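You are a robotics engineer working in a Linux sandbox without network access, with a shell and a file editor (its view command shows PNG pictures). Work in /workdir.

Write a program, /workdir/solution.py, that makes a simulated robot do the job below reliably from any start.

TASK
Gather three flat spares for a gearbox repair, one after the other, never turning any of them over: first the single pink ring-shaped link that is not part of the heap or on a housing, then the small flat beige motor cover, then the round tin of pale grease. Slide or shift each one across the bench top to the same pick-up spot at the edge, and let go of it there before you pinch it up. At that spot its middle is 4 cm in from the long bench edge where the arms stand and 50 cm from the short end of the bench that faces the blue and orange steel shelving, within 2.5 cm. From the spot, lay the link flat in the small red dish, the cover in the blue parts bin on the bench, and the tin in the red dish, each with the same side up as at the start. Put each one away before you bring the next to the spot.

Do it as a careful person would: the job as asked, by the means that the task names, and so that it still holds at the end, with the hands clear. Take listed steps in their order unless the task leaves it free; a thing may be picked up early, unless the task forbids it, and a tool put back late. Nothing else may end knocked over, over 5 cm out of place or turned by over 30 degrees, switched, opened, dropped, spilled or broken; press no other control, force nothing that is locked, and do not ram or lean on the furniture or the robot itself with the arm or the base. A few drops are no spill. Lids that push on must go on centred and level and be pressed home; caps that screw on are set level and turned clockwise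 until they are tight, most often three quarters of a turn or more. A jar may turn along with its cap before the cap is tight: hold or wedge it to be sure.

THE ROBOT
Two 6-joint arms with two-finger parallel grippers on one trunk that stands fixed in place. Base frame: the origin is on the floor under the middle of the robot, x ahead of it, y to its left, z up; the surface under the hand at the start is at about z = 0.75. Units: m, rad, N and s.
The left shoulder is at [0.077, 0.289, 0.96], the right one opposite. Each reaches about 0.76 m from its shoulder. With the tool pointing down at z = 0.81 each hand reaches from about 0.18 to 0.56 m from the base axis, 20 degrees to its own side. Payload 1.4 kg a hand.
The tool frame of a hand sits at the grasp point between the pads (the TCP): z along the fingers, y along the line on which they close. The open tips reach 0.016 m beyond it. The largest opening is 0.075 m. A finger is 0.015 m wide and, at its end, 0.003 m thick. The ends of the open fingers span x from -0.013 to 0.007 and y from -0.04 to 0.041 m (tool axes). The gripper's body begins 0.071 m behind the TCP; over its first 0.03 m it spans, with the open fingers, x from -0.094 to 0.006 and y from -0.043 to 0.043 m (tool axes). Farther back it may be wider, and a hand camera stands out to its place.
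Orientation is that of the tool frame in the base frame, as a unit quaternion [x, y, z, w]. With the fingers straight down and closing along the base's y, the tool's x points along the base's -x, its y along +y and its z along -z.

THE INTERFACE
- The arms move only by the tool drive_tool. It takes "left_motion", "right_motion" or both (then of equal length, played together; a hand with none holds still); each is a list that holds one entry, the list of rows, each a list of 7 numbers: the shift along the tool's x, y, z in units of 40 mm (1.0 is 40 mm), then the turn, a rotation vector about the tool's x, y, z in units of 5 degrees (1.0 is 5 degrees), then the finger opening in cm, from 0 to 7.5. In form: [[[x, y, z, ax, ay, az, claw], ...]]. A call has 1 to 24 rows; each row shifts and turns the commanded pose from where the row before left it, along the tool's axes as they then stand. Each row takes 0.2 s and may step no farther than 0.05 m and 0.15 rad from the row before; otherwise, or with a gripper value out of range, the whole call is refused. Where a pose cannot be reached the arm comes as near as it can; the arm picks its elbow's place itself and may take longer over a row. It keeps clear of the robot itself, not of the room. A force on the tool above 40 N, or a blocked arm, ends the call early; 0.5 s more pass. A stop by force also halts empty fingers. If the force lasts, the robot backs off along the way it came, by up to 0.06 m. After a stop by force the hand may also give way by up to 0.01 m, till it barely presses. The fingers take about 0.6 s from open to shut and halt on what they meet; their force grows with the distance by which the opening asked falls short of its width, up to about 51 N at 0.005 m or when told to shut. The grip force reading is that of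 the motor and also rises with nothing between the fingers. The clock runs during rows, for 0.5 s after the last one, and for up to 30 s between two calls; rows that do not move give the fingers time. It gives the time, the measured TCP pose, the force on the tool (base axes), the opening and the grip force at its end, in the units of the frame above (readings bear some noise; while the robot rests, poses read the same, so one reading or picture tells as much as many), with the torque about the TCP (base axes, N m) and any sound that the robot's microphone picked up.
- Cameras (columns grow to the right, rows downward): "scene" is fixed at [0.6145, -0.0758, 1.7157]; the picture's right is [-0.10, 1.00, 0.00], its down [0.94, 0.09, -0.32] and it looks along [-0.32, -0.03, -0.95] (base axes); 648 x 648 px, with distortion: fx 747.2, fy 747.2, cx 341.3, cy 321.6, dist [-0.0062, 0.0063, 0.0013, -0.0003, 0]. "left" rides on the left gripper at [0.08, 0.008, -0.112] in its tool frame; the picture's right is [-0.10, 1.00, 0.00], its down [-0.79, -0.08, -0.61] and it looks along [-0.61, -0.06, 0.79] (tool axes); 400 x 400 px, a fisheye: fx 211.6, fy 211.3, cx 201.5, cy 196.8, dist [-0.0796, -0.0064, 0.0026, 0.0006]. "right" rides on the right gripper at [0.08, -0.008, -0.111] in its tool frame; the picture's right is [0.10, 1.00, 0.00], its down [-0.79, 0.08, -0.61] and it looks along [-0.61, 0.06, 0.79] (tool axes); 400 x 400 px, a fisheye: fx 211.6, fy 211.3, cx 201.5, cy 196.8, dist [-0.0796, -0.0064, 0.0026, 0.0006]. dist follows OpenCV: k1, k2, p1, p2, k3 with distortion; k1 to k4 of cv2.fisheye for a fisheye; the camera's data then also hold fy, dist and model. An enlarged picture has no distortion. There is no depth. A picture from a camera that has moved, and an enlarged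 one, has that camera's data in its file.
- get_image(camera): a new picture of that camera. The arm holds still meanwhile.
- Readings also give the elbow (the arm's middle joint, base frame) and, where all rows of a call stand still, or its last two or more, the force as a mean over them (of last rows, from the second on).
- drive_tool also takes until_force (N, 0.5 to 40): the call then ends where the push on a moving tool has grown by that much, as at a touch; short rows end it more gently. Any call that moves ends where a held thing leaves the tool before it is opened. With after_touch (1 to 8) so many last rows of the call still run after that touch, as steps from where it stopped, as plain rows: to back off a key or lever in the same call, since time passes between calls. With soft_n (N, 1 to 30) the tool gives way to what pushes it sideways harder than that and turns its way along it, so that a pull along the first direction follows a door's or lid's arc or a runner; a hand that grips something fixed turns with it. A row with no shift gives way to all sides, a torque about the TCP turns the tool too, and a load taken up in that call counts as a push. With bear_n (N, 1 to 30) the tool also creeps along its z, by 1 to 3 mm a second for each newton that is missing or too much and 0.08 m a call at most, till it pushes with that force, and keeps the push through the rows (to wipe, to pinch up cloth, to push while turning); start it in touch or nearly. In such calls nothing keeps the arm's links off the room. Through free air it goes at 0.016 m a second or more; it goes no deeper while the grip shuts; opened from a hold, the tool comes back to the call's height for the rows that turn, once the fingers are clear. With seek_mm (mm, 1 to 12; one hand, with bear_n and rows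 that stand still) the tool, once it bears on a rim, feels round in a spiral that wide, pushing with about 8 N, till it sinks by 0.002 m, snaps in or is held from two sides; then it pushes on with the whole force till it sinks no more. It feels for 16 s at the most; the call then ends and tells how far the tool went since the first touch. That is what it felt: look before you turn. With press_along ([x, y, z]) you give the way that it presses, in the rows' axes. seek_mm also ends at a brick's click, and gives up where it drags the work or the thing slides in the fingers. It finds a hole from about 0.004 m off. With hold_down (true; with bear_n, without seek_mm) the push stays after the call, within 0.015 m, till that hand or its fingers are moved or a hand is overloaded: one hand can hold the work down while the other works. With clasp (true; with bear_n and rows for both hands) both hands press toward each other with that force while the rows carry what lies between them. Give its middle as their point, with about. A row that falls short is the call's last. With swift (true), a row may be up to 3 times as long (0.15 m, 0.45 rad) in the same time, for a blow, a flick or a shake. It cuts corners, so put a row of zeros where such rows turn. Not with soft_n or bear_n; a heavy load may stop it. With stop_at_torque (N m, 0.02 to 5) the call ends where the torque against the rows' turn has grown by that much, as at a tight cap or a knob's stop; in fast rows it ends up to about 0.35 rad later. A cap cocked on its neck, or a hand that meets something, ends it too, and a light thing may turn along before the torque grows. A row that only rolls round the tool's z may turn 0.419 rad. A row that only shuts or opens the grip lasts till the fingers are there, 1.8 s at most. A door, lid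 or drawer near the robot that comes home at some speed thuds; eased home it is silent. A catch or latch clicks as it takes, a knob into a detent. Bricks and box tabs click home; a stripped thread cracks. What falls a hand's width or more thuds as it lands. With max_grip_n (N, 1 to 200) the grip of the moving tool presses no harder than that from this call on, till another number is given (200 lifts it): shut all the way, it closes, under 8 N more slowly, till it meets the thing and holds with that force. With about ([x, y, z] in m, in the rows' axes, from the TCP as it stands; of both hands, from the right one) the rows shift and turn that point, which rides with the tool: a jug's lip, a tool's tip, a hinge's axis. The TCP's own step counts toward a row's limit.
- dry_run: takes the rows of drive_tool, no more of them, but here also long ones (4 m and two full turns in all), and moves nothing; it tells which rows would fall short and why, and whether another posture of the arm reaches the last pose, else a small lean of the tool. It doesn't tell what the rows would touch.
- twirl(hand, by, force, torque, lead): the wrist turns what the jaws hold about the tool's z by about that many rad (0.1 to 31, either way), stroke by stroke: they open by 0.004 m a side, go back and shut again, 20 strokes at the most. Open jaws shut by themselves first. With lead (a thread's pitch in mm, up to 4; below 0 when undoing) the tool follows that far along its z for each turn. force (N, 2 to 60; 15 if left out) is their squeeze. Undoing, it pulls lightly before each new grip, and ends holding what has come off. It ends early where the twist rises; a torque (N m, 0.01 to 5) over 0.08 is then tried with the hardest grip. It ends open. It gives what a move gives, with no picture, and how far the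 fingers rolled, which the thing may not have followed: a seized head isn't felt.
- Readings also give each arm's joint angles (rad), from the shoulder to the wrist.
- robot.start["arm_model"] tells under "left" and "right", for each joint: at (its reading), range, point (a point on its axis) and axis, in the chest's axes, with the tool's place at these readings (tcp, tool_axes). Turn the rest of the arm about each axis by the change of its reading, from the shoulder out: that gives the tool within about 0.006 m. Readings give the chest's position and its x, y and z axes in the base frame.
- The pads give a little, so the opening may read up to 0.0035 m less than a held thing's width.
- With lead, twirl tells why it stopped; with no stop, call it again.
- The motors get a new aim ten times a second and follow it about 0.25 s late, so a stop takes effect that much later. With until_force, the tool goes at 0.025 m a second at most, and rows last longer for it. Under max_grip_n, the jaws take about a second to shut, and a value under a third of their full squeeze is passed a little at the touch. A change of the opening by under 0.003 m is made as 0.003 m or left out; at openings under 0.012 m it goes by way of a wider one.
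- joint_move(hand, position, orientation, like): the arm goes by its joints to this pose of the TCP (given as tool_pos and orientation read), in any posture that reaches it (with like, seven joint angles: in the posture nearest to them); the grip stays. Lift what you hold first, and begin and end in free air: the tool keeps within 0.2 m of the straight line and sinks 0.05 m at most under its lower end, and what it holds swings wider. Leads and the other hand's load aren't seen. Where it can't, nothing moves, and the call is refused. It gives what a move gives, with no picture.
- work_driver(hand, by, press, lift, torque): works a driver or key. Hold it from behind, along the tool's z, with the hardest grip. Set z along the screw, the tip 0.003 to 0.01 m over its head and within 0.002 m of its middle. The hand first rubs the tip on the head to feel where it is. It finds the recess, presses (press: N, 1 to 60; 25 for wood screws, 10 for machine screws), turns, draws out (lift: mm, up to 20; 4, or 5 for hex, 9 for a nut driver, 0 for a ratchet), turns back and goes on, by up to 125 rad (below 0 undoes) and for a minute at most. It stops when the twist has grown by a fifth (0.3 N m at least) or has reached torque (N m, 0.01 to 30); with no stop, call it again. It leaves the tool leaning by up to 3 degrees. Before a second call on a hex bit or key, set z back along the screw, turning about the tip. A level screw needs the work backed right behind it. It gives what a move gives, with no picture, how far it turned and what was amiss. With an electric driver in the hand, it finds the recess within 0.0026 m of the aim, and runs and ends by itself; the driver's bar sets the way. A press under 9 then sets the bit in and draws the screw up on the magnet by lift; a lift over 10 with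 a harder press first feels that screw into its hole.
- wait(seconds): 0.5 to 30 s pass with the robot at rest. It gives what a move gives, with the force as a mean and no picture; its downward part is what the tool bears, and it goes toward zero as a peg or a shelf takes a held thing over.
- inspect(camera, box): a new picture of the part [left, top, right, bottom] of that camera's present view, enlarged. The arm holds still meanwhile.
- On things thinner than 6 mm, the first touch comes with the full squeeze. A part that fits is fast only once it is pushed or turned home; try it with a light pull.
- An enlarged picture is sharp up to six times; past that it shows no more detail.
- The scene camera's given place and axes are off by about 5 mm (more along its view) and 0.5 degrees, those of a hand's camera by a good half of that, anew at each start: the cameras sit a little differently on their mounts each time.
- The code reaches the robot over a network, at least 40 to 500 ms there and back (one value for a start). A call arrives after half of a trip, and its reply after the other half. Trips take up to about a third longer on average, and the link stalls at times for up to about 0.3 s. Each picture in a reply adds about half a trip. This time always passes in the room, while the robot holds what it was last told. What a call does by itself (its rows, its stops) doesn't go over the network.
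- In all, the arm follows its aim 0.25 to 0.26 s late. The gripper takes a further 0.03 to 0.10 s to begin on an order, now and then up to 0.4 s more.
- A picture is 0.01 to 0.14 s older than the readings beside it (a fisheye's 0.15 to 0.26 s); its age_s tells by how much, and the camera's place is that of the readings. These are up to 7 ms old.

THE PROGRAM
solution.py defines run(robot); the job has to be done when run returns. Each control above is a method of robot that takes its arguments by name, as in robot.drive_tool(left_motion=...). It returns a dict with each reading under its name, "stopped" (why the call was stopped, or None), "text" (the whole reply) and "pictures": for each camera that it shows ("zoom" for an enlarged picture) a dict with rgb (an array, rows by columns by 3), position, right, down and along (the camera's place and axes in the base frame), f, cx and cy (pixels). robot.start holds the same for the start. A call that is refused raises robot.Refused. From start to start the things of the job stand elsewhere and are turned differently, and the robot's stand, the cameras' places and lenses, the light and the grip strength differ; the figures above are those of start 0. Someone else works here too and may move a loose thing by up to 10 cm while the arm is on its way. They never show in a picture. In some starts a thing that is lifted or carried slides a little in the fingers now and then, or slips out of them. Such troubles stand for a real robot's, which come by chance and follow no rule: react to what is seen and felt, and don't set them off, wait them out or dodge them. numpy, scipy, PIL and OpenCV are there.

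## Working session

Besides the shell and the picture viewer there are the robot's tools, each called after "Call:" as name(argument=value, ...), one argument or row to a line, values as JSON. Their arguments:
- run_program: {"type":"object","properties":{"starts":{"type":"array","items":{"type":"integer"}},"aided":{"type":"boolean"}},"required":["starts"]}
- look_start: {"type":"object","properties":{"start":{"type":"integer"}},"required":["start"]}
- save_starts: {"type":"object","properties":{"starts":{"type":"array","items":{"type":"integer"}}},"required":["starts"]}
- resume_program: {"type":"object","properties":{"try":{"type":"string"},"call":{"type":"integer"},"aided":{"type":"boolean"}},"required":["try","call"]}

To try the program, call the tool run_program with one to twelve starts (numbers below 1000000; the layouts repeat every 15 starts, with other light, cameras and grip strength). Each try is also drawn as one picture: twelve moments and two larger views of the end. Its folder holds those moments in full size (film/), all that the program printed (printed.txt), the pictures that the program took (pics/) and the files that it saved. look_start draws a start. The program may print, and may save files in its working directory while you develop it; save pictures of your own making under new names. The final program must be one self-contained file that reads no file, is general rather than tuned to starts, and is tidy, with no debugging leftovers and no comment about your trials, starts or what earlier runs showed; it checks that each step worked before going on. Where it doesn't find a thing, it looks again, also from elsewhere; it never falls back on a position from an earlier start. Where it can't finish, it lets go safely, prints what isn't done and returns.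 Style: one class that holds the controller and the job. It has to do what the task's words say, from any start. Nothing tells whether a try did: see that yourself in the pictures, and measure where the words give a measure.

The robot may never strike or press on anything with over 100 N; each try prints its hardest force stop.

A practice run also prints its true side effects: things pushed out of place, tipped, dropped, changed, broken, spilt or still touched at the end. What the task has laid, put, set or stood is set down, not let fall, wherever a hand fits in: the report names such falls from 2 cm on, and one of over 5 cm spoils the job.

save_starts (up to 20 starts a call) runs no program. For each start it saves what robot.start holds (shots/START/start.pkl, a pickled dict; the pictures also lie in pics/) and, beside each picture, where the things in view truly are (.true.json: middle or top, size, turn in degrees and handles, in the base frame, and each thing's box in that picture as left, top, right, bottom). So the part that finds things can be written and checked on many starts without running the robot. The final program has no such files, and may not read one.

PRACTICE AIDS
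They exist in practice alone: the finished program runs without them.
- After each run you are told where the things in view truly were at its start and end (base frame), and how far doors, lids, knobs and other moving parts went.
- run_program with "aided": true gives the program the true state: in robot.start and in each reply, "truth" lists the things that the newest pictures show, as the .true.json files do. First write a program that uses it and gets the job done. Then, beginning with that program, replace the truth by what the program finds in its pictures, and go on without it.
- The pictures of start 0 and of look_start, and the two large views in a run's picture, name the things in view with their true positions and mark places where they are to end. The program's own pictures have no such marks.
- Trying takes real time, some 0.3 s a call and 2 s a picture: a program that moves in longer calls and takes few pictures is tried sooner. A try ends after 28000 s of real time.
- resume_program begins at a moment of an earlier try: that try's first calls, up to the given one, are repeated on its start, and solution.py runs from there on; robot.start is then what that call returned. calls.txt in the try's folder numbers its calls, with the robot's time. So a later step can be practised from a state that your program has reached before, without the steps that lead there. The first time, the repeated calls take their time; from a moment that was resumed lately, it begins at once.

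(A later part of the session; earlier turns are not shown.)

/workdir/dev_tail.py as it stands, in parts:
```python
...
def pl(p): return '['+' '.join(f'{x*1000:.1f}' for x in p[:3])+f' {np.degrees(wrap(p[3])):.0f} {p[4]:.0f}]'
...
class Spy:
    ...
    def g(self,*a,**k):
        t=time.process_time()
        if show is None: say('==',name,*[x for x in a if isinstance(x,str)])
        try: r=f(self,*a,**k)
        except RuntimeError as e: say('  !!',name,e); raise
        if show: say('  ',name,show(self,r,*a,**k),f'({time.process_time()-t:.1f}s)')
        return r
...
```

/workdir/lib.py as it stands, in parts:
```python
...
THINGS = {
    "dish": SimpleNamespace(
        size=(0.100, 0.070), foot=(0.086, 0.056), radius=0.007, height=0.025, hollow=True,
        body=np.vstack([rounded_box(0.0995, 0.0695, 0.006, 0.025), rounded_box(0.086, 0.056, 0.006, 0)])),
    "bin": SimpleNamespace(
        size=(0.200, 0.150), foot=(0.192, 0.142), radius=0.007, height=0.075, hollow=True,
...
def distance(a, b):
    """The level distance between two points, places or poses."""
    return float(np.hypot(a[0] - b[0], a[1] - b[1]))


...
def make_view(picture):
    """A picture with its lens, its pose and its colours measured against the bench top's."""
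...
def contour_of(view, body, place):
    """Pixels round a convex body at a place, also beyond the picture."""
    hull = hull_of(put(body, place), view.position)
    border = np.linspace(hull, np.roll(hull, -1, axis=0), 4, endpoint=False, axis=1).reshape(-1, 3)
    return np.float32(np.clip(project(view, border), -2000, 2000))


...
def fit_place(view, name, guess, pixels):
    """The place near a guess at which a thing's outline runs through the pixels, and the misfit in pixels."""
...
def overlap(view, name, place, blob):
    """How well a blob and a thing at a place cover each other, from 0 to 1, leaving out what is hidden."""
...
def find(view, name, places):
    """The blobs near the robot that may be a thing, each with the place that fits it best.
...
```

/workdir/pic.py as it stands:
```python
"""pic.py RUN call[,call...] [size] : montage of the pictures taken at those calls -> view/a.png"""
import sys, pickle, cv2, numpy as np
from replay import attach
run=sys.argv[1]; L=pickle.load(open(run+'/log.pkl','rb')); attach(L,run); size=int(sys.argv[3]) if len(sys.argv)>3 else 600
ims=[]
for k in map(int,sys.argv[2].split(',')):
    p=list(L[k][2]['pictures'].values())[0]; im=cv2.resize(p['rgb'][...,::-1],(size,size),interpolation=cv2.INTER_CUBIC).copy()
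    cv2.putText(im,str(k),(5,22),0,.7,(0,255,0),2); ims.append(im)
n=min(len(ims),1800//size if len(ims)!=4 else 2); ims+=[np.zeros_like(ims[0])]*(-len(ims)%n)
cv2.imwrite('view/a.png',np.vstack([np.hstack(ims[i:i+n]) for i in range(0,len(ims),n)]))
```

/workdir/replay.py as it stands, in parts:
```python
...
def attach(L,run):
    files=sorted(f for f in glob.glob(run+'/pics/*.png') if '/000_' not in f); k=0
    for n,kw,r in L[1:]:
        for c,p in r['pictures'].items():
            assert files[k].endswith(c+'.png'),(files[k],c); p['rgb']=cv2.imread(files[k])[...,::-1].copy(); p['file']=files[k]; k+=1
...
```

```bash
cd /workdir; python summ.py runs/015_start{8,9,11,12,13,14,2}; grep -n "!!" runs/015_start10/dev.txt | head -5; n=$(grep -n "== slide_to" runs/015_start10/dev.txt | head -1 | cut -d: -f1); sed -n "$n,$((n+110))p" runs/015_start10/dev.txt | cut -c1-200
```

```text
015_start8 t379 F12 | link 23,-4,z756,t0 cover 2,-25,z760,t0 tin -10,1,z764,t0 | moved dish 3/0 bin 0/0 
     sli link err 6 lift 2 tilt 2
     put link @59 !! it is not between the fingers -> [256. -50. 752.] t0
   
     put link @74 !! it is not between the fingers -> [256. -49. 752.] t0
     put link drop 0 z 756 t0/2  sli cover err 6 lift 1 tilt 2
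     put cover @163 !! it is no longer at the spot -> [ 271. -124.  756.] t0
     sli cover err 9 lift 1 tilt 1  put cover drop 1 z 760 t0/4  sli tin err 2 lift 0 tilt 1  put tin drop 2 z 764 t0/1
015_start9 t377 F11 | link -29,-1,z756,t0 cover 0,-49,z760,t0 tin 11,-2,z764,t0 | moved dish 3/-1 bin 0/0 
   
     sli link @23 !! the right hand is held up -> [450.   1. 752.] t0
     sli link err 18 lift 2 tilt 2  sli link err 9 lift 2 tilt 1  put link drop 0 z 756 t0/3  sli cover err 6 lift 1 tilt 2  put cover drop 1 z 760 t0/2  sli tin err 15 lift 1 tilt 2  put tin drop 1 z 764 t0/3
015_start11 t297 F10 | link -26,10,z756,t0 cover -3,42,z760,t0 tin 13,5,z764,t0 | moved dish 0/0 bin 0/0 
     sli link err 1 lift 0 tilt 2  put link drop 0 z 756 t0/5  sli cover err 1 lift 2 tilt 2  put cover drop 1 z 760 t0/2  sli tin err 2 lift 0 tilt 1  put tin drop 0 z 764 t0/1
015_start12 t408 F12 | link 23,-3,z756,t0 cover -6,49,z760,t0 tin -12,1,z764,t0 | moved dish 0/0 bin 0/0 
     sli link err 3 lift 1 tilt 2  put link drop 1 z 756 t0/3  sli cover err 4 lift 4 tilt 3  put cover drop 1 z 760 t0/2  sli tin err 2 lift 1 tilt 1
     put tin @204 !! the right hand stopped (stopped in row 8 (right hand): the held thing  -> [283. -42. 760.] t0
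     sli tin err 2 lift 0 tilt 1  put tin drop 0 z 764 t0/1
015_start13 t349 F10 | link 24,-4,z756,t0 cover 12,25,z760,t0 tin -14,-5,z764,t0 | moved dish 1/0 bin 1/0 
     sli link err 3 lift 2 tilt 2
     put link @66 !! it is no longer at the spot -> [358. -50. 752.] t0
     sli link err 2 lift 1 tilt 1
     put link @102 !! it is not between the fingers -> [300. -48. 752.] t0
     put link drop 0 z 756 t0/2  sli cover err 1 lift 1 tilt 1  put cover drop 0 z 760 t0/2  sli tin err 7 lift 3 tilt 0  put tin drop 1 z 764 t0/4
015_start14 t326 F10 | link 26,-0,z756,t0 cover 21,36,z760,t0 tin -9,2,z764,t0 | moved dish 0/0 bin 0/0 
     sli link err 3 lift 1 tilt 2  put link drop 2 z 756 t0/2  sli cover err 3 lift 1 tilt 2  put cover drop 0 z 760 t0/1  sli tin err 7 lift 3 tilt 2  put tin drop 1 z 764 t0/3
015_start2 t283 F11 | link -25,2,z756,t0 cover -22,-19,z760,t0 tin 16,-2,z764,t0 | moved dish 0/0 bin 0/0 
     sli link err 7 lift 0 tilt 1  put link drop 11 z 756 t0/3  sli cover err 4 lift 3 tilt 1  put cover drop 1 z 760 t0/3  sli tin err 7 lift 0 tilt 1  put tin drop 0 z 764 t0/2
117:  !! pinch the fingers do not hold it
118:  !! put_away the fingers do not hold it
156:  !! pinch the fingers do not hold it
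157:  !! put_away the fingers do not hold it
199:  !! locate the link cannot be seen
== slide_to_spot link dish
   plan_slide right [350.5 -176.3 751.6 -17 17] cost 5.7 path [351.2 -76.0 751.6 35 17] [254.4 -102.5 751.6 88 17] (1.4s)
    24 t32 r n15 [352.8 -175.7 791.8 -17 17] lag [2.3 0.7 5.2] g28.3/0 F [-1 -1  2]  
    25 get_image scene 
   survey dish[473.8 -64.2 750.0 147 1] d[2.8 -4.2] bin[513.1 -250.5 750.0 10 1] d[4.1 -4.5] link[347.1 -174.3 750.0 -31 1] d[3.1 -7.3] cover[264.6 32.0 750.0 87 1] d[2.6 -5.0] tin[327.8 54.4 750.0 8 
    26 get_image right 
   align right dish,bin,link d [1.2 3.9 0.4] shift [-1.2 1.4 6.8] turn [ 0.  -3.7  2.9]
   note link () True [347.2 -174.4 750.0 -31 1] d[3.2 -7.4] cands 0.90/1.08/0.90 (0.1s)
   hover_over right [350.6 -176.5 751.6 -17 17] cost 5.7 (1.8s)
== pinch link
    27 t35 r n4 [350.7 -176.5 777.3 -17 18] lag [2.3 0.6 4.8] g28.3/0 F [0 0 1]  
    28 t36 r n3 [351.0 -176.7 765.6 -17 18] lag [2.7 0.4 4.8] g28.3/0 F [0 1 2]  
    29 t38 r n3 [351.0 -176.4 755.6 -17 18] lag [3.1 0.5 3.7] g28.2/0 F [1 0 3]  
    30 t39 r n2 [351.0 -176.4 755.6 -17 18] lag [3.1 0.5 6.7] g28.2/0 F [-1 -2  5]  
    31 t40 r n2 [351.0 -176.3 755.5 -17 18] lag [3.1 0.6 9.6] g28.2/0 F [-3  0  8]  
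    32 get_image right 
   note link () True [345.3 -174.6 750.0 -30 1] d[1.3 -7.6] cands 0.88/1.07/0.88 (0.1s)
    33 t46 r n2 [351.5 -176.2 755.6 -17 18] lag [3.6 0.7 9.7] g19.4/3 F [-2 -1  7]  
    34 t48 r n1 [351.8 -175.5 755.9 -17 18] lag [0.3 0.7 1.3] g13.9/5 F [3 1 0]   |link [345.0 -168.0 752.0] y-48 t0
    35 t49 r n2 [350.2 -165.7 755.8 -10 17] lag [-0.2 -2.9 1.8] g14.2/6 F [-1 -1  1]   |link [343.0 -160.0 752.0] y-41 t0
    36 t50 r n2 [351.5 -147.3 755.7 -3 17] lag [0.5 -2.4 2.2] g14.2/7 F [-2 -3  0]   |link [344.0 -142.0 752.0] y-34 t0
    37 t51 r n2 [350.8 -134.6 755.7 5 17] lag [0.4 -3.6 2.7] g14.2/7 F [-2 -2  2]   |link [342.0 -131.0 752.0] y-26 t0
    38 t52 r n2 [351.1 -119.1 755.7 13 17] lag [0.5 -3.7 3.2] g14.2/6 F [-6 -4  3]   |link [343.0 -117.0 752.0] y-19 t0
    39 get_image right 
   align right dish,bin,cover,tin d [-0.2 -7.5 3.3] shift [-1.4 -6.2 10.1] turn [ 0.  -2.8  2.7]
    40 t54 r n3 [352.0 -103.6 759.5 20 17] lag [1.5 -2.6 4.1] g14.2/7 F [-2 -3  5]   |link [343.0 -94.0 752.0] y-11 t0
    41 t55 r n2 [351.6 -90.1 759.4 28 18] lag [2.0 -2.3 4.7] g14.2/7 F [-5 -5  4]   |link [343.0 -82.0 752.0] y-4 t0
    42 t56 r n2 [352.1 -78.1 759.6 35 18] lag [3.0 -4.3 5.4] g14.2/7 F [-2 -3  3]   |link [344.0 -72.0 752.0] y4 t0
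    43 t57 r n2 [348.8 -74.7 759.9 43 19] lag [14.5 0.7 6.4] g14.2/7 F [3 1 2]   |link [342.0 -69.0 752.0] y11 t1
    44 t58 r n2 [329.7 -78.1 759.7 50 20] lag [13.1 6.2 4.4] g14.2/6 F [ 4  3 -1]   |link [323.0 -73.0 752.0] y19 t1
    45 get_image right 
   align right dish,bin,cover,tin,edge d [-0.0 2.1 -2.0] shift [-1.5 -4.0 8.2] turn [ 0.3 -3.4  1.9]
    46 t60 r n2 [312.3 -87.8 757.9 58 19] lag [9.6 5.7 2.7] g14.2/7 F [2 3 0]   |link [306.0 -85.0 752.0] y27 t1
    47 t61 r n2 [298.2 -92.8 758.0 66 19] lag [9.4 4.1 1.7] g14.2/7 F [ 4  1 -1]   |link [294.0 -92.0 752.0] y35 t1
    48 t62 r n2 [282.5 -96.6 758.1 73 18] lag [7.5 2.4 1.0] g14.2/7 F [3 2 0]   |link [279.0 -96.0 752.0] y42 t1
    49 t63 r n2 [268.3 -98.4 758.5 80 18] lag [7.1 2.7 1.8] g14.2/7 F [5 3 1]   |link [266.0 -99.0 752.0] y50 t1
    50 t64 r n2 [257.7 -100.7 758.5 88 18] lag [10.3 4.5 2.8] g14.2/7 F [4 1 1]   |link [257.0 -101.0 752.0] y57 t1
    51 get_image right 
   align right dish,cover d [1.4 -2.2 -1.7] shift [-0.1 -6.2 6.5] turn [ 1.4 -3.9  1.8]
    52 t66 r n1 [252.6 -105.5 756.8 88 18] lag [5.2 1.6 1.7] g14.2/7 F [-2 -3  2]   |link [251.0 -103.0 752.0] y58 t1
    53 t66 r n1 [251.9 -104.6 757.0 88 17] lag [2.7 -0.4 3.4] g14.2/6 F [-1 -2  2]   |link [250.0 -103.0 752.0] y58 t1
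    54 t67 r n1 [252.1 -104.6 756.9 88 17] lag [0.4 -2.5 5.1] g14.3/7 F [-3 -3  5]  
    55 t68 r n1 [252.1 -104.3 757.0 88 17] lag [-1.9 -4.3 7.0] g14.2/7 F [-3 -4  9]  
    56 t69 r n1 [253.0 -105.1 757.1 87 17] lag [0.9 -0.8 3.1] g14.2/7 F [1 1 3]  
    57 t70 r n2 [252.5 -104.8 757.0 87 16] lag [0.5 -0.5 6.0] g14.2/7 F [-1 -2  6]  
== release right
    58 t71 r n1 [253.3 -105.4 757.2 87 17] lag [0.2 -0.1 0.2] g14.2/7 F [0 0 0]  
    59 t73 r n2 [248.5 -105.5 757.7 87 17] lag [-4.6 -0.1 0.6] g28.1/0 F [-1  1  1]  
    60 t75 r n5 [249.7 -107.5 793.2 87 16] lag [-3.4 -2.1 -3.8] g28.2/0 F [ 0  2 -2]  
== withdraw
    61 t76 r n4 [250.8 -108.1 850.9 87 16] lag [-2.3 -2.7 -4.1] g28.2/0 F [ 0  1 -4]  
    62 t80 r n15 [250.2 -449.4 984.0 0 0] lag [0.2 0.6 -1.0] g74.9/0 F [-4  2 -2]  
== locate
    63 get_image scene 
    64 inspect scene [319, 263, 411, 354] 
   note link () True [255.6 -108.1 750.0 74 1] d[5.6 -5.1] cands 0.96/1.02/0.96 (0.1s)
   survey dish[473.8 -64.2 750.0 147 1] d[2.8 -4.2] bin[513.1 -250.5 750.0 10 1] d[4.1 -4.5] link[255.6 -108.1 750.0 74 1] d[5.6 -5.1] cover[264.6 32.0 750.0 87 1] d[2.6 -5.0] tin[327.8 54.4 750.0 8 1
== put_away link dish
    65 t86 r n17 [259.2 -103.7 790.0 88 12] lag [2.5 0.5 3.8] g29.0/0 F [ 0 -1  1]  
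    66 get_image scene 
   survey dish[473.8 -64.2 750.0 147 1] d[2.8 -4.2] bin[513.1 -250.5 750.0 10 1] d[4.1 -4.5] link?[255.6 -108.1 750.0 74 1] d[5.6 -5.1] cover[264.6 32.0 750.0 87 1] d[2.6 -5.0] tin[327.8 54.4 750.0 8 
    67 get_image right 
   align right dish,link,cover,edge d [1.5 1.5 -0.5] shift [1.4 -4.7 5.9] turn [ 1.4 -3.8  2. ]
   note link (0.004,) True [255.6 -108.1 750.0 74 1] d[5.6 -5.1] cands 0.87/1.07/0.87 (0.1s)
   note link () True [255.4 -107.8 750.0 73 1] d[5.4 -4.8] cands 0.87/1.07/0.87 (0.1s)
   hover_over right [256.5 -104.0 751.1 88 12] cost 3.6 (1.1s)
== pinch link
    68 t88 r n4 [256.9 -104.9 776.5 88 12] lag [2.9 -0.5 3.2] g29.0/0 F [ 1 -1  2]  
    69 t89 r n3 [256.4 -103.8 764.8 88 12] lag [2.7 -0.2 2.8] g29.0/0 F [ 0 -1  1]  
    70 t91 r n3 [257.6 -102.6 756.9 88 12] lag [3.7 1.1 3.5] g28.9/0 F [-1  0  4]  
    71 t92 r n2 [257.9 -102.9 756.9 88 12] lag [4.0 0.8 6.5] g28.9/0 F [1 1 5]  
    72 t93 r n2 [257.6 -102.5 756.8 88 12] lag [3.7 1.2 9.4] g28.9/0 F [ 0 -1  8]  
    73 get_image right 
   note link () True [254.5 -108.8 750.0 73 1] d[4.5 -5.8] cands 0.87/1.06/0.87 (0.1s)
    74 t99 r n2 [258.4 -102.6 756.4 88 12] lag [4.5 1.1 9.0] g25.4/3 F [-2  0  8]  
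  !! pinch the fingers do not hold it
  !! put_away the fingers do not hold it
== withdraw
    75 t100 r n2 [258.4 -102.5 756.3 88 12] lag [4.5 1.2 11.9] g25.4/3 F [-2  0 11]  
    76 t101 r n2 [258.3 -102.5 756.2 88 12] lag [4.4 1.2 14.8] g25.4/3 F [-2 -3 15]  
== release right
    77 t103 r n1 [263.0 -101.6 758.2 89 13] lag [0.3 -0.3 2.0] g7.5/0 F [0 1 0]   |link [257.0 -107.0 752.0] y40 t0
    78 t104 r n2 [265.7 -99.4 760.0 89 13] lag [2.9 1.9 3.8] g34.1/0 F [-1 -1  2]   |link [248.0 -105.0 752.0] y26 t0
    79 t106 r n5 [261.2 -105.1 791.4 88 12] lag [-1.6 -3.8 -4.8] g34.1/0 F [ 0  0 -2]  
    80 t108 r n4 [261.8 -104.7 850.6 89 12] lag [-1.0 -3.4 -4.4] g34.1/0 F [ 0 -2 -3]  
    81 t111 r n15 [249.6 -450.5 984.3 0 0] lag [-0.4 -0.5 -0.7] g75.0/0 F [-3  2 -2]  
== locate
    82 get_image scene 
    83 inspect scene [323, 263, 415, 354] 
   note link () True [253.2 -111.8 750.0 43 1] d[5.2 -6.8] cands 0.96/1.02/0.96 (0.1s)
   survey dish[473.8 -64.2 750.0 147 1] d[2.8 -4.2] bin[513.1 -250.5 750.0 10 1] d[4.1 -4.5] link[253.2 -111.8 750.0 43 1] d[5.2 -6.8] cover[264.6 32.0 750.0 87 1] d[2.6 -5.0] tin[327.8 54.4 750.0 8 1
== put_away link dish
    84 t118 l n24 [259.6 -110.3 794.5 -123 28] lag [3.5 -1.1 6.9] g27.9/0 F [ 2 -3  1]  
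    85 get_image scene 
   survey dish[473.8 -64.2 750.0 147 1] d[2.8 -4.2] bin[513.1 -250.5 750.0 10 1] d[4.1 -4.5] link?[253.2 -111.8 750.0 43 1] d[5.2 -6.8] cover?[264.6 32.0 750.0 87 1] d[2.6 -5.0] tin?[327.8 54.4 750.0 
    86 get_image left 
   align left bin,link,cover d [-0.8 9.0 -5.8] shift [0.4 5.0 -3.3] turn [2.6 0.7 2.8]
   note link (0.004,) True [253.2 -111.8 750.0 43 1] d[5.2 -6.8] cands 0.89/1.13/0.89 (0.1s)
   note cover (0.004,) True [264.6 32.0 750.0 87 1] d[2.6 -5.0] cands 0.88/0.87/0.88 (0.0s)
   note tin (0.004,) False  cands  (0.0s)
   note link () True [253.4 -111.3 750.0 42 1] d[5.4 -6.3] cands 0.89/1.13/0.89 (0.1s)
   hover_over left [256.4 -108.6 752.6 -123 28] cost 9.4 (0.8s)
== pinch link
    87 t120 l n4 [258.9 -108.7 777.9 -123 28] lag [6.0 -1.3 6.3] g27.9/0 F [1 0 1]  
    88 t121 l n1 [256.0 -107.5 776.1 -123 28] lag [5.6 -0.1 3.8] g27.9/0 F [0 1 0]  
    89 t123 l n3 [256.4 -109.2 768.9 -123 28] lag [5.6 -0.7 6.1] g27.9/0 F [0 1 1]  
    90 t124 l n1 [256.6 -109.6 767.2 -123 28] lag [5.8 -1.8 6.8] g27.9/0 F [0 1 2]  
    91 t125 l n3 [255.8 -108.2 757.2 -123 28] lag [5.2 -1.4 6.4] g27.9/0 F [0 0 2]  
    92 t126 l n2 [255.7 -108.6 754.5 -123 28] lag [5.1 -1.9 6.7] g27.9/0 F [1 0 2]  
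    93 t127 l n2 [255.7 -108.6 754.3 -123 28] lag [5.1 -1.9 9.5] g28.1/0 F [0 2 5]  
    94 t128 l n2 [255.6 -108.6 754.1 -123 28] lag [5.0 -1.9 12.3] g28.1/1 F [0 2 6]  
```

```bash
cd /workdir && sed -n 152,172p runs/015_start10/dev.txt | cut -c1-200; echo ======; grep -n -B22 -A3 "!! pinch\|held up" runs/015_start9/dev.txt | cut -c1-200 | head -60
```

```text
    94 t128 l n2 [255.6 -108.6 754.1 -123 28] lag [5.0 -1.9 12.3] g28.1/1 F [0 2 6]  
    95 get_image left 
   note link () True [252.6 -112.5 750.0 43 1] d[4.6 -7.5] cands 0.86/0.98/0.86 (0.1s)
    96 t131 l n2 [253.1 -109.5 754.0 -123 28] lag [2.5 -2.7 12.2] g0.0/43 F [-1  3  4]   |link [123.0 -374.0 1.0] y-46 t177
  !! pinch the fingers do not hold it
  !! put_away the fingers do not hold it
== withdraw
    97 t133 l n7 [251.2 -103.6 847.5 -122 28] lag [0.6 3.2 -7.5] g0.0/43 F [-1  2 -2]  
    98 t138 l n22 [249.7 447.7 985.2 -0 0] lag [-0.3 -2.3 0.2] g75.0/0 F [-2 -2 -3]  
== locate
    99 get_image scene 
   survey dish[473.8 -64.2 750.0 147 1] d[2.8 -4.2] bin[513.1 -250.5 750.0 10 1] d[4.1 -4.5] link?[252.6 -112.5 750.0 43 1] d[129.6 261.5] cover[264.6 32.0 750.0 87 1] d[2.6 -5.0] tin[327.8 54.4 750.0
    100 get_image scene 
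   survey dish[473.8 -64.2 750.0 147 1] d[2.8 -4.2] bin[513.1 -250.5 750.0 10 1] d[4.1 -4.5] link?[252.6 -112.5 750.0 43 1] d[129.6 261.5] cover[264.6 32.0 750.0 87 1] d[2.6 -5.0] tin[327.8 54.4 750.0
    101 t141 r n7 [291.2 -332.6 931.4 0 0] lag [1.2 -2.6 1.4] g75.0/0 F [0 0 2]  
    102 get_image right 
   align right dish,bin,cover,tin,edge d [-3.4 -0.0 1.4] shift [-2.0 -4.8 7.3] turn [-0.5 -3.6  2.2]
   note link () False  cands  (0.1s)
    103 t144 r n8 [308.4 -183.7 909.3 17 -0] lag [-1.6 -3.7 -0.7] g75.0/0 F [-5 -2 -1]  
    104 get_image right 
   align right dish,bin,cover,tin,edge d [0.2 1.9 0.0] shift [-1.9 -2.9 7.3] turn [ 0.7 -3.5  2.2]
======
36-   prepare spot [304.8 -17.4 750.0] edge [264.9 264.6] mounts [4.6 -1.9 -1.0] [3.7 1.9 -7.2] spot err [-1.6 -5.7] (1.4s)
37-== withdraw
38-    22 t23 r n12 [248.6 -448.8 983.9 0 0] lag [-1.4 1.2 -1.1] g75.0/0 F [-4  1 -3]  
39-== locate
40-    23 get_image scene 
41-   survey dish[498.9 84.2 750.0 113 1] d[5.9 -10.8] bin[609.2 -134.3 750.0 164 1] d[6.2 -11.3] link[457.0 -11.8 750.0 21 1] d[7.0 -12.8] cover[408.6 173.3 750.0 95 1] d[5.6 -10.7] tin[402.1 271.7 7
42-== slide_to_spot link dish
43-   plan_slide right [460.8 -10.4 751.1 35 12] cost 4.4 path [384.4 -12.7 751.1 43 12] [308.0 -15.1 751.1 50 12] (1.4s)
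44-    24 t30 r n21 [463.9 -7.1 794.2 35 13] lag [3.1 3.3 8.0] g28.3/0 F [-1  0  2]  
45-    25 get_image scene 
46-   survey dish?[498.9 84.2 750.0 113 1] d[5.9 -10.8] bin[609.2 -134.3 750.0 164 1] d[6.2 -11.3] link?[457.0 -11.8 750.0 21 1] d[7.0 -12.8] cover[408.6 173.3 750.0 95 1] d[5.6 -10.7] tin[402.1 271.7
47-    26 get_image right 
48-   align right dish,bin,link,cover,tin d [4.0 -3.7 -5.6] shift [7.8 -18.1 -2.1] turn [-2.   1.5 -0.2]
49-   note link (0.004,) True [457.0 -11.8 750.0 21 1] d[7.0 -12.8] cands 0.89/1.08/0.89 (0.1s)
50-   note link () True [457.6 -11.5 750.0 20 1] d[7.6 -12.5] cands 0.89/1.08/0.89 (0.1s)
51-   hover_over right [461.4 -10.1 751.1 35 12] cost 4.4 (2.0s)
52-== pinch link
53-    27 t32 r n4 [460.3 -12.6 769.3 35 12] lag [2.1 0.7 0.2] g28.3/0 F [6 5 2]  
54-    28 t34 r n3 [457.3 -12.9 770.7 35 11] lag [-2.0 -2.0 -6.2] g28.3/0 F [-6 -4 -1]  
55-    29 t35 r n3 [462.8 -9.4 782.6 35 12] lag [-0.6 -1.3 -0.7] g28.3/0 F [-5 -3 -3]  
56-    30 t36 r n2 [463.5 -7.1 781.8 35 12] lag [1.6 1.7 3.9] g28.3/0 F [3 2 0]  
57-    31 t37 r n2 [458.8 -11.2 772.0 35 12] lag [-1.0 0.6 -1.2] g28.3/0 F [ 6  5 -1]  
58:  !! pinch the right hand is held up
59:  !! slide_to_spot the right hand is held up
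60-== withdraw
61-    32 t38 r n5 [456.6 -13.8 844.6 35 11] lag [-3.2 -2.1 -10.4] g28.3/0 F [ 1  1 -2]  
62-    33 t43 r n19 [248.1 -449.6 983.7 -0 0] lag [-1.9 0.4 -1.3] g74.9/0 F [-2  3 -3]  
```

```bash
cd /workdir && grep -B18 "!! pinch" runs/015_start8/dev.txt | cut -c1-170; echo =====;  grep -B18 "!! pinch" runs/015_start13/dev.txt | cut -c1-170
```

```text
== put_away link dish
    60 t72 l n22 [256.3 -55.7 790.0 -81 13] lag [0.3 -1.6 3.8] g28.3/0 F [-1  3  2]  
    61 get_image scene 
   survey dish[456.0 131.2 750.0 29 1] d[1.0 -0.8] bin[512.1 -138.3 750.0 6 1] d[1.1 1.7] link[256.4 -50.1 750.0 -96 1] d[0.4 -0.1] cover[267.2 82.4 750.0 78 1] d[2.2 -0.
    62 get_image left 
   align left bin,link,cover,edge d [4.6 -2.5 -3.8] shift [9.2 -5.2 -1.0] turn [ 1.3 -4.4 -2.9]
   note link () True [256.4 -50.8 750.0 -95 1] d[0.4 -0.8] cands 0.91/1.10/0.91 (0.1s)
   hover_over left [256.0 -54.8 751.1 -81 12] cost 3.6 (1.2s)
== pinch link
    63 t73 l n3 [255.7 -54.5 776.5 -81 12] lag [-0.0 -1.3 3.2] g28.3/0 F [-1  2  2]  
    64 t74 l n3 [256.7 -54.9 766.7 -81 12] lag [0.6 -1.4 4.7] g28.3/0 F [ 1 -3  1]  
    65 t76 l n3 [256.4 -55.8 758.0 -81 13] lag [1.0 -2.5 6.5] g28.3/0 F [0 0 2]  
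    66 t76 l n1 [255.8 -54.2 754.9 -81 13] lag [0.8 -1.9 5.3] g28.3/0 F [0 0 2]  
    67 t77 l n2 [254.9 -54.6 752.0 -82 12] lag [-0.1 -2.3 5.4] g28.3/0 F [-2  4  4]  
    68 t78 l n2 [255.3 -54.5 752.0 -81 12] lag [0.3 -2.2 8.4] g28.1/0 F [-1  2  4]  
    69 t79 l n2 [255.5 -54.3 751.6 -81 12] lag [0.5 -2.0 11.0] g28.1/0 F [-1  2  6]  
    70 get_image left 
   note link () True [257.2 -51.5 750.0 89 -1] d[1.2 -1.5] cands 0.81/0.85/0.81 (0.1s)
  !! pinch it is not between the fingers
--
   survey dish[456.0 131.2 750.0 29 1] d[1.0 -0.8] bin[512.1 -138.3 750.0 6 1] d[1.1 1.7] link[256.0 -49.8 750.0 -94 1] d[-0.0 -0.8] cover[267.2 82.4 750.0 78 1] d[2.2 -0
== put_away link dish
    75 t92 l n22 [257.4 -56.7 792.7 -79 12] lag [1.7 -2.9 6.5] g28.3/0 F [0 0 1]  
    76 get_image scene 
   survey dish[456.0 131.2 750.0 29 1] d[1.0 -0.8] bin[512.1 -138.3 750.0 6 1] d[1.1 1.7] link[256.0 -49.8 750.0 -94 1] d[-0.0 -0.8] cover[267.2 82.4 750.0 78 1] d[2.2 -0
    77 get_image left 
   align left bin,link,cover,edge d [-0.1 -0.3 -0.8] shift [9.1 -5.5 -1.8] turn [ 1.4 -4.4 -3. ]
   note link () True [255.9 -50.4 750.0 -93 1] d[-0.1 -1.4] cands 0.89/1.08/0.89 (0.1s)
   hover_over left [255.7 -54.4 751.1 -79 12] cost 3.6 (1.1s)
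== pinch link
    78 t94 l n4 [256.4 -54.3 776.2 -79 12] lag [2.5 -2.8 5.6] g28.3/0 F [ 1 -2  0]  
    79 t96 l n3 [254.8 -54.4 765.1 -79 12] lag [1.6 -2.8 5.5] g28.3/0 F [1 1 2]  
    80 t97 l n3 [254.4 -53.9 755.4 -79 12] lag [0.4 -2.4 4.8] g28.3/0 F [ 0 -1  2]  
    81 t98 l n2 [254.6 -54.0 752.7 -79 12] lag [0.6 -2.5 5.1] g28.3/0 F [0 0 2]  
    82 t99 l n2 [254.7 -54.2 751.2 -79 12] lag [0.7 -2.7 6.6] g28.3/0 F [-1  1  4]  
    83 t100 l n2 [254.7 -54.1 751.1 -79 12] lag [0.7 -2.6 9.5] g28.3/0 F [-1  2  5]  
    84 get_image left 
   note link () True [256.0 -51.3 750.0 88 -1] d[0.0 -2.3] cands 0.80/0.89/0.80 (0.1s)
  !! pinch it is not between the fingers
=====
   note link () True [304.2 -55.5 750.0 -97 1] d[4.2 -7.5] cands 0.93/1.01/0.93 (0.1s)
   survey dish[493.3 76.3 750.0 95 1] d[6.3 -5.7] bin[563.6 -244.5 750.0 88 1] d[8.6 -6.5] link[304.2 -55.5 750.0 -97 1] d[4.2 -7.5] cover[350.2 52.3 750.0 160 1] d[6.2 -
== put_away link dish
    103 t125 l n22 [306.7 -60.0 792.0 -82 12] lag [2.9 -0.6 5.9] g27.7/0 F [0 0 1]  
    104 get_image scene 
   survey dish[493.3 76.3 750.0 95 1] d[6.3 -5.7] bin[563.6 -244.5 750.0 88 1] d[8.6 -6.5] link[304.2 -55.5 750.0 -97 1] d[4.2 -7.5] cover[350.2 52.3 750.0 160 1] d[6.2 -
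    105 get_image left 
   align left dish,bin,link,cover,edge d [1.2 1.3 -0.3] shift [4.7 0.8 -0.8] turn [0.  2.  2.4]
   note link () True [303.5 -55.8 750.0 -96 1] d[3.5 -7.8] cands 0.90/1.11/0.90 (0.1s)
   hover_over left [303.1 -59.8 751.1 -83 12] cost 3.6 (1.0s)
== pinch link
    106 t127 l n4 [303.7 -60.0 777.0 -82 12] lag [3.6 -0.7 5.8] g27.7/0 F [ 1 -2  0]  
    107 t128 l n3 [303.7 -59.9 765.7 -82 12] lag [4.2 -0.9 6.4] g27.7/0 F [0 1 2]  
    108 t129 l n3 [302.7 -60.1 755.7 -83 12] lag [3.8 -1.2 6.0] g27.7/0 F [1 0 1]  
    109 t130 l n2 [302.4 -59.7 753.6 -83 12] lag [3.5 -0.8 6.9] g27.7/0 F [0 0 2]  
    110 t131 l n2 [302.4 -59.7 753.5 -83 12] lag [3.5 -0.8 9.8] g27.7/0 F [0 1 3]  
    111 get_image left 
   note link () True [304.5 -57.6 750.0 89 -1] d[4.5 -9.6] cands 0.75/0.81/0.75 (0.1s)
  !! pinch it is not between the fingers
```

```bash
cd /workdir && for r in 015_start2 013_start4; do n=$(grep -n "== carry link" runs/$r/dev.txt | tail -1 | cut -d: -f1); sed -n "$n,$((n+26))p" runs/$r/dev.txt | cut -c1-170; echo ====; done; python pic.py runs/015_start8 62,70,84 600; cp view/a.png view/b.png; python pic.py runs/015_start10 73,95 600; python -c "
import cv2,numpy as np
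a=cv2.imread('/workdir/view/b.png');b=cv2.imread('/workdir/view/a.png')
t=[a[180:380,i*600+200:i*600+400] for i in range(3)]+[b[180:380,i*600+200:i*600+400] for i in range(2)]
cv2.imwrite('/workdir/view/a.png',cv2.resize(np.hstack(t),None,fx=1.8,fy=1.8,interpolation=cv2.INTER_CUBIC))"
```

```text
== carry link
    77 t92 l n24 [494.2 81.9 791.5 -90 12] lag [-10.3 -10.4 -2.6] g14.4/6 F [-4  2 -1]   |link [497.0 78.0 792.0] y61 t2
    78 t93 l n3 [501.5 90.8 794.3 -87 12] lag [-3.0 -1.6 0.1] g14.4/5 F [-5  2  0]   |link [504.0 87.0 795.0] y64 t2
    79 get_image scene 
   survey dish?[525.3 85.2 750.0 3 1] d[-9.7 -5.8] bin[594.9 -213.4 750.0 91 1] d[-11.1 -4.4] link?[500.7 86.9 750.0 79 1] d[-3.3 -0.1] cover[373.8 5.1 750.0 37 1] d[-9.2
    80 get_image left 
   align left dish,bin,cover,tin,edge d [-2.7 -6.8 1.1] shift [-7.9 -3.1 -2.8] turn [-0.1  2.4 -5.4]
   note dish (0.004,) True [525.3 85.2 750.0 3 1] d[-9.7 -5.8] cands 0.98/1.00/0.98 (0.0s)
    81 t95 l n4 [506.1 92.5 792.9 -87 12] lag [-1.3 -1.5 4.9] g14.4/5 F [-5  2  0]   |link [512.0 95.0 793.0] y65 t2
    82 t96 l n2 [507.8 91.2 790.8 -87 13] lag [2.0 -2.6 7.5] g14.4/5 F [ 3 -2  2]   |link [514.0 94.0 791.0] y65 t2
    83 t97 l n2 [502.3 94.0 781.6 -87 12] lag [-0.1 -0.9 1.0] g14.4/5 F [ 3 -3  0]   |link [508.0 97.0 782.0] y65 t2
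    84 t98 l n2 [504.1 92.0 787.6 -87 12] lag [-0.5 -1.3 0.4] g14.4/5 F [ 3 -2 -1]   |link [510.0 96.0 787.0] y65 t2
    85 t99 l n3 [507.6 91.3 783.7 -87 13] lag [2.6 -2.4 8.0] g14.4/5 F [ 2 -1  2]   |link [513.0 94.0 784.0] y65 t2
    86 t100 l n3 [504.2 92.8 773.7 -87 12] lag [2.4 -1.9 5.6] g14.4/5 F [ 1 -1  1]   |link [510.0 96.0 774.0] y65 t2
    87 t101 l n1 [504.2 92.6 773.9 -87 12] lag [2.1 -1.6 3.3] g14.4/5 F [1 0 0]  
    88 t102 l n1 [503.7 92.7 774.1 -87 12] lag [1.4 -1.2 1.3] g14.4/5 F [-1  0  0]  
    89 t102 l n1 [502.2 93.7 774.7 -87 12] lag [-0.9 0.2 -0.2] g14.4/5 F [-4  2 -1]   |link [508.0 97.0 775.0] y65 t2
    90 t103 l n2 [505.4 92.8 772.3 -87 12] lag [0.0 0.6 5.0] g14.4/5 F [-10   4   2]   |link [511.0 96.0 773.0] y65 t2
    91 t104 l n2 [507.7 90.8 770.5 -87 13] lag [3.3 -0.9 8.3] g14.4/5 F [-4  3  2]   |link [514.0 94.0 771.0] y65 t2
    92 t105 l n2 [501.9 93.1 761.6 -87 12] lag [0.7 -0.2 2.8] g14.4/5 F [ 2 -1  0]   |link [508.0 97.0 762.0] y65 t2
    93 t106 l n2 [504.0 92.5 765.6 -87 12] lag [0.2 -0.0 1.2] g14.4/5 F [-5  2  0]   |link [510.0 96.0 766.0] y65 t2
    94 t107 l n1 [503.8 92.2 766.9 -87 12] lag [-0.5 -0.2 1.0] g14.4/5 F [-8  3  0]   |link [510.0 96.0 767.0] y65 t2
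    95 t108 l n2 [504.2 92.2 767.0 -87 12] lag [0.0 -0.2 4.1] g14.4/5 F [-4  1  2]  
    96 t109 l n2 [505.2 91.5 766.4 -87 12] lag [1.0 -0.8 6.5] g14.4/5 F [-2  1  1]   |link [511.0 95.0 767.0] y65 t2
== release left
    97 t110 l n1 [505.2 90.4 767.1 -88 13] lag [-1.0 -0.3 0.7] g14.4/5 F [3 0 0]   |link [511.0 94.0 767.0] y65 t3
    98 t111 l n2 [505.3 90.7 766.9 -88 13] lag [-0.9 0.0 0.5] g23.4/0 F [-3  1  0]   |link [510.0 92.0 756.0] y64 t0
====
== carry link
    95 t122 r n24 [392.9 -4.9 797.8 -26 0] lag [-7.3 -2.0 4.8] g14.3/15 F [-7 -6  0]   |link [408.0 3.0 799.0] y128 t0
    96 t123 r n3 [399.2 -1.3 797.2 -32 0] lag [-1.1 1.5 4.2] g14.3/15 F [-5 -4  0]   |link [414.0 6.0 799.0] y122 t1
    97 get_image scene 
   survey dish?[418.3 9.9 750.0 57 1] d[-8.7 -9.1] bin[498.7 -200.2 750.0 85 1] d[-9.3 -10.2] link?[402.0 -4.2 750.0 134 1] d[-12.0 -10.2] cover[257.4 4.6 750.0 39 1] d[-
    98 get_image right 
   align right dish,bin,cover,tin d [5.2 2.7 1.3] shift [-7.9 -10.7 -0.8] turn [-0.3 -0.2 -2.3]
   note dish (0.004,) True [418.3 9.9 750.0 57 1] d[-8.7 -9.1] cands 0.99/0.95/0.99 (0.0s)
    99 t125 r n4 [399.1 -4.2 778.8 -32 -0] lag [-2.2 0.2 -4.0] g14.3/15 F [ 4  3 -1]   |link [408.0 0.0 779.0] y122 t1
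    100 t126 r n3 [399.9 -3.8 784.1 -32 -0] lag [-2.5 -0.8 -6.9] g14.3/15 F [ 3  1 -3]   |link [410.0 1.0 784.0] y122 t1
    101 t127 r n1 [400.3 -3.4 786.3 -32 -0] lag [-2.5 -1.3 -7.6] g14.3/15 F [ 0  0 -1]   |link [410.0 1.0 786.0] y122 t1
    102 t128 r n3 [403.5 -0.8 785.1 -32 0] lag [0.8 0.8 2.5] g14.3/15 F [2 1 0]   |link [413.0 3.0 785.0] y122 t0
    103 t130 r n3 [399.7 -3.4 772.6 -32 0] lag [0.2 0.2 0.2] g14.3/14 F [-2 -2  0]   |link [409.0 1.0 773.0] y121 t0
    104 t130 r n1 [399.1 -3.6 773.1 -32 -0] lag [-1.0 -0.5 -1.7] g14.3/15 F [ 1  0 -1]   |link [409.0 0.0 773.0] y121 t0
    105 t131 r n2 [400.3 -2.2 772.4 -32 0] lag [-0.9 0.2 4.7] g14.3/15 F [-3 -3  1]   |link [410.0 1.0 773.0] y121 t0
    106 t132 r n2 [402.4 -1.3 768.0 -32 0] lag [1.2 1.7 6.7] g14.3/15 F [-3 -2  1]   |link [412.0 3.0 768.0] y121 t0
    107 t133 r n1 [400.7 -1.9 763.9 -32 0] lag [1.6 2.7 4.6] g14.3/14 F [2 1 0]   |link [411.0 1.0 764.0] y121 t0
    108 t134 r n1 [398.7 -4.0 761.9 -32 0] lag [0.0 1.5 0.5] g14.3/15 F [2 1 0]   |link [409.0 0.0 762.0] y121 t0
    109 t135 r n2 [398.9 -3.8 764.7 -32 0] lag [-1.4 0.6 -0.7] g14.3/15 F [-2 -2 -1]   |link [409.0 0.0 765.0] y121 t0
    110 t136 r n2 [399.3 -3.9 764.6 -32 0] lag [-1.0 0.5 2.2] g14.3/15 F [-2  0  0]  
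    111 t137 r n2 [400.2 -2.7 764.0 -32 0] lag [-0.0 1.7 4.6] g14.3/15 F [-2 -1  2]   |link [410.0 1.0 765.0] y121 t0
    112 t138 r n2 [402.1 -1.5 763.2 -32 0] lag [1.8 2.9 6.7] g14.3/14 F [-1  0  2]   |link [412.0 2.0 764.0] y121 t1
== release right
    113 t139 r n1 [403.8 0.9 764.4 -32 1] lag [-0.1 -0.5 1.2] g14.3/15 F [-7 -6  0]   |link [415.0 4.0 765.0] y121 t1
    114 t140 r n2 [404.3 1.6 766.2 -32 1] lag [0.5 0.2 3.0] g23.1/0 F [-4 -4  0]   |link [415.0 4.0 756.0] y121 t0
    115 t142 r n5 [400.6 -1.7 794.0 -32 0] lag [-3.3 -3.1 -9.2] g23.1/0 F [-5 -3 -2]  
    116 t143 r n1 [400.9 -1.6 799.8 -32 0] lag [-3.0 -3.0 -10.2] g23.1/0 F [ 1 -1 -2]  
====
```

View /workdir/view/a.png

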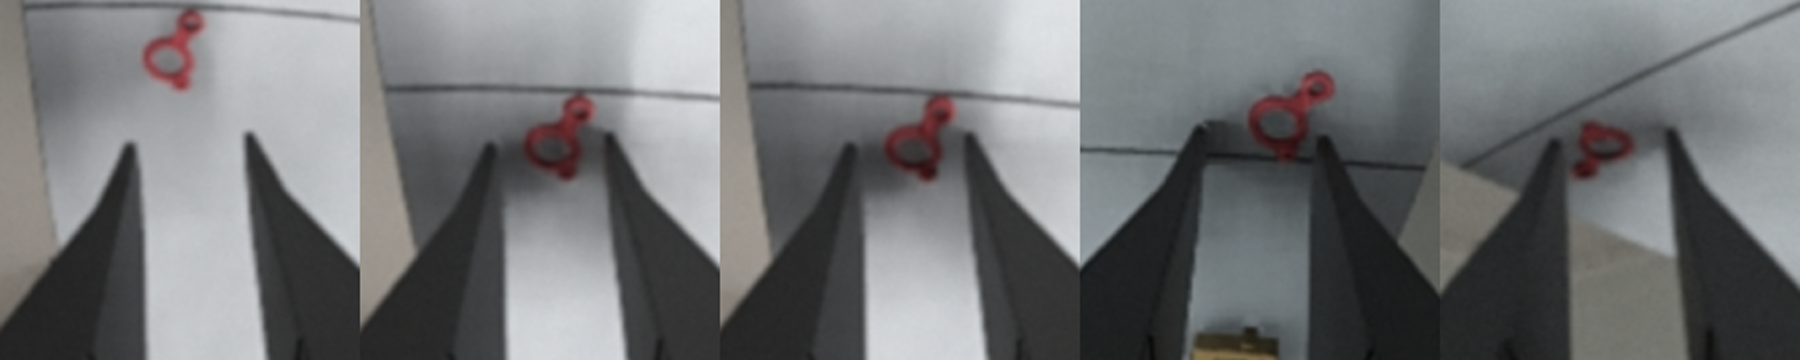

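```bash
cd /workdir && cat > t_touch.py <<'EOF'
import re,glob,sys,numpy as np
pat=re.compile(r'    (\d+) t\d+ (\w) n(\d+) \[(\S+) (\S+) (\S+) (\S+) (\S+)\] lag \[(\S+) (\S+) (\S+)\] g(\S+)/(\S+) F \[\s*(\S+)\s+(\S+)\s+(\S+)\]')
free=[]
for run in sys.argv[1:]:
    lines=open(run+'/dev.txt').read().split('\n'); out=[]; last=None; ph=None; mounts=''
    for i,l in enumerate(lines):
        m=pat.match(l)
        if 'mounts' in l: mounts=l[l.index('mounts'):l.index('spot err')]
        if l.startswith('== '): ph=l.split()[1:]
        if m:
            prev=last; last=m
            if ph and ph[0] in('pinch','carry') and prev and float(m[6])<float(prev[6])-1.5 and float(m[6])>762: free.append((float(m[11]),float(m[16])))
        if 'get_image' in l and ph==['pinch','link']:
            lean=np.radians(float(last[8])); out.append(f'{last[2]}{float(last[6])-750-5.5*abs(np.sin(lean)):+.1f}({last[8]})')
    print(run[5:],mounts,*out)
f=np.array(free); print(len(f),np.percentile(f[:,0],[50,90,99,100]),np.percentile(f[:,1],[50,90,99,100]))
EOF
python t_touch.py runs/012_start* runs/013_start* runs/015_start*
```

```text
012_start1 mounts [0.8 1.0 -1.1] [0.1 1.6 -0.8]  r+0.5(-0) r+1.3(22)
012_start2 mounts [3.5 -1.2 0.3] [-0.7 -2.5 -5.8]  r+2.2(12) l+2.5(0) l+0.7(6)
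012_start3 mounts [4.0 4.1 0.6] [2.7 -0.3 -0.2] 
012_start4 mounts [-0.8 0.5 1.2] [3.7 0.6 -3.4]  r+1.6(18) r+1.5(0)
012_start5 mounts [0.7 0.7 1.7] [-3.6 -0.1 2.7]  r+1.7(0) l+0.2(13)
012_start6 mounts [3.4 -1.7 -0.3] [-1.3 3.1 0.3]  l-1.0(23) r-1.6(-0) l-0.2(22)
012_start7 mounts [5.6 2.4 -2.0] [1.5 -1.5 2.9]  l+3.9(6) l+2.3(7)
013_start2 mounts [3.4 -1.5 0.1] [-0.5 -2.7 -5.5]  r+0.7(17) r+1.9(19) r+1.7(19) l+1.6(12) r+0.8(0) r+2.4(0) r+1.9(1) r-1.4(1) r+2.2(1) l+2.6(6)
013_start3 mounts [4.2 4.2 0.4] [2.9 -0.3 0.2]  r+4.7(-0) r+4.9(-1) r+4.1(-1) r-3.3(1)
013_start4 mounts [-0.8 0.5 1.2] [3.5 0.6 -3.4]  r+1.6(17) r+2.7(18) r+2.6(18) l+0.9(1) l+1.4(1) r-0.4(1)
015_start10 mounts [3.9 3.4 -4.1] [-6.0 -1.5 7.6]  r+3.8(18) r+4.1(17) r+7.8(20) r+6.8(18) r+5.7(12) l+1.5(28)
015_start11 mounts [5.6 -0.9 2.1] [0.1 -0.9 -1.9]  r+1.9(0) r+2.1(1) r+1.3(1) l+0.3(17)
015_start12 mounts [2.5 1.0 2.3] [0.6 0.2 -2.2]  l+1.1(1) l+0.9(0) l+0.3(0) l+1.3(0) l+0.4(6)
015_start13 mounts [2.1 -1.8 -5.5] [4.0 -0.4 1.5]  r+1.0(0) r+1.3(-1) r+4.5(-1) r+4.0(-1) r+3.0(1) r+3.8(-0) l+2.4(12) l+2.1(12)
015_start14 mounts [5.4 2.0 -3.8] [0.3 -0.4 4.5]  r+1.3(0) r+2.0(-1) r+6.8(-1) r+2.1(-1) l+0.0(1)
015_start2 mounts [3.5 -1.2 -0.0] [-0.7 -2.5 -5.8]  r+0.9(17) r+1.9(19) r+1.6(18) l+1.1(12)
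015_start8 mounts [2.0 -1.1 -1.1] [-2.5 -1.3 6.7]  r+0.9(-10) r+1.1(-11) r-0.7(-10) l+0.5(12) l-0.0(12) l+0.1(12)
015_start9 mounts [4.6 -1.9 -1.0] [3.7 1.9 -7.2]  l+1.4(0) l+2.1(-1) l+2.2(-1) l+2.7(0) l+2.8(1) l+2.5(17)
596 [ 4.6    7.7   11.635 17.1  ] [1. 2. 3. 6.]
```

```bash
cd /workdir && cat > vw.py <<'EOF'
import pickle, numpy as np, cv2
from replay import attach
import lib
def load(run):
    L=pickle.load(open(run+'/log.pkl','rb')); attach(L,run); V=pickle.load(open(run+'/views.pkl','rb')); cache={}
    def view(rec):
        k=rec[1]; cam,p=list(L[k][2]['pictures'].items())[0]
        if k not in cache: cache.clear(); cache[k]=lib.make_view(p)
        v=cache[k]; v.position,v.axes=rec[3].copy(),rec[4].copy(); v.rgb=p['rgb']; v.cam=cam; v.call=k; return v
    return L,V,view
EOF
cat > t_link.py <<'EOF'
from lib import *
from vw import load
ims=[]
for run,call in (('015_start8',70),('015_start8',84),('015_start13',111),('015_start10',95)):
    L,V,view=load('runs/'+run); rec=[r for r in V if r[0]=='note' and r[1]==call][0]; v=view(rec); pl=rec[5]
    for b in find(v,'link',pl):
        if distance(b.place,pl['link'])>.02: continue
        p,m=fit_place(v,'link',pl['link'],b.plain); p2,m2=fit_place(v,'link',b.place,b.plain)
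        print(run,call,len(b.plain),len(b.border),'known',np.round(p*[1000,1000,1,57,1]),round(m,2),round(overlap(v,'link',p,b),2),'best',np.round(p2*[1000,1000,1,57,1]),round(m2,2),round(b.overlap,2))
        c=b.border.mean(0).astype(int); x0,y0=c-30; im=cv2.resize(v.rgb[y0:y0+60,x0:x0+60,::-1],None,fx=7,fy=7,interpolation=cv2.INTER_CUBIC)
        f=lambda q:np.int32((q-[x0,y0]+.5)*7)
        for q in f(b.plain): cv2.circle(im,tuple(map(int,q)),2,(0,255,255),-1)
        cv2.polylines(im,[f(contour_of(v,THINGS['link'].body,p))],True,(0,255,0)); cv2.polylines(im,[f(contour_of(v,THINGS['link'].body,p2))],True,(255,0,0)); ims.append(im)
cv2.imwrite('view/a.png',np.hstack(ims))
EOF
python t_link.py
```

```text
015_start8 70 11 36 known [256. -51.   1. 263.   1.] 0.73 0.9 best [257. -51.   1.  88.  -1.] 0.54 0.81
015_start8 84 7 32 known [255. -50.   1. 261.   1.] 0.3 0.87 best [256. -51.   1.  87.  -1.] 0.26 0.8
015_start13 111 9 29 known [304. -57.   1. 264.   1.] 0.92 0.82 best [304. -58.   1.  88.  -1.] 0.86 0.75
015_start10 95 28 32 known [ 253. -112.    1.   43.    1.] 0.62 0.86 best [ 253. -112.    1.   43.    1.] 0.62 0.86
```

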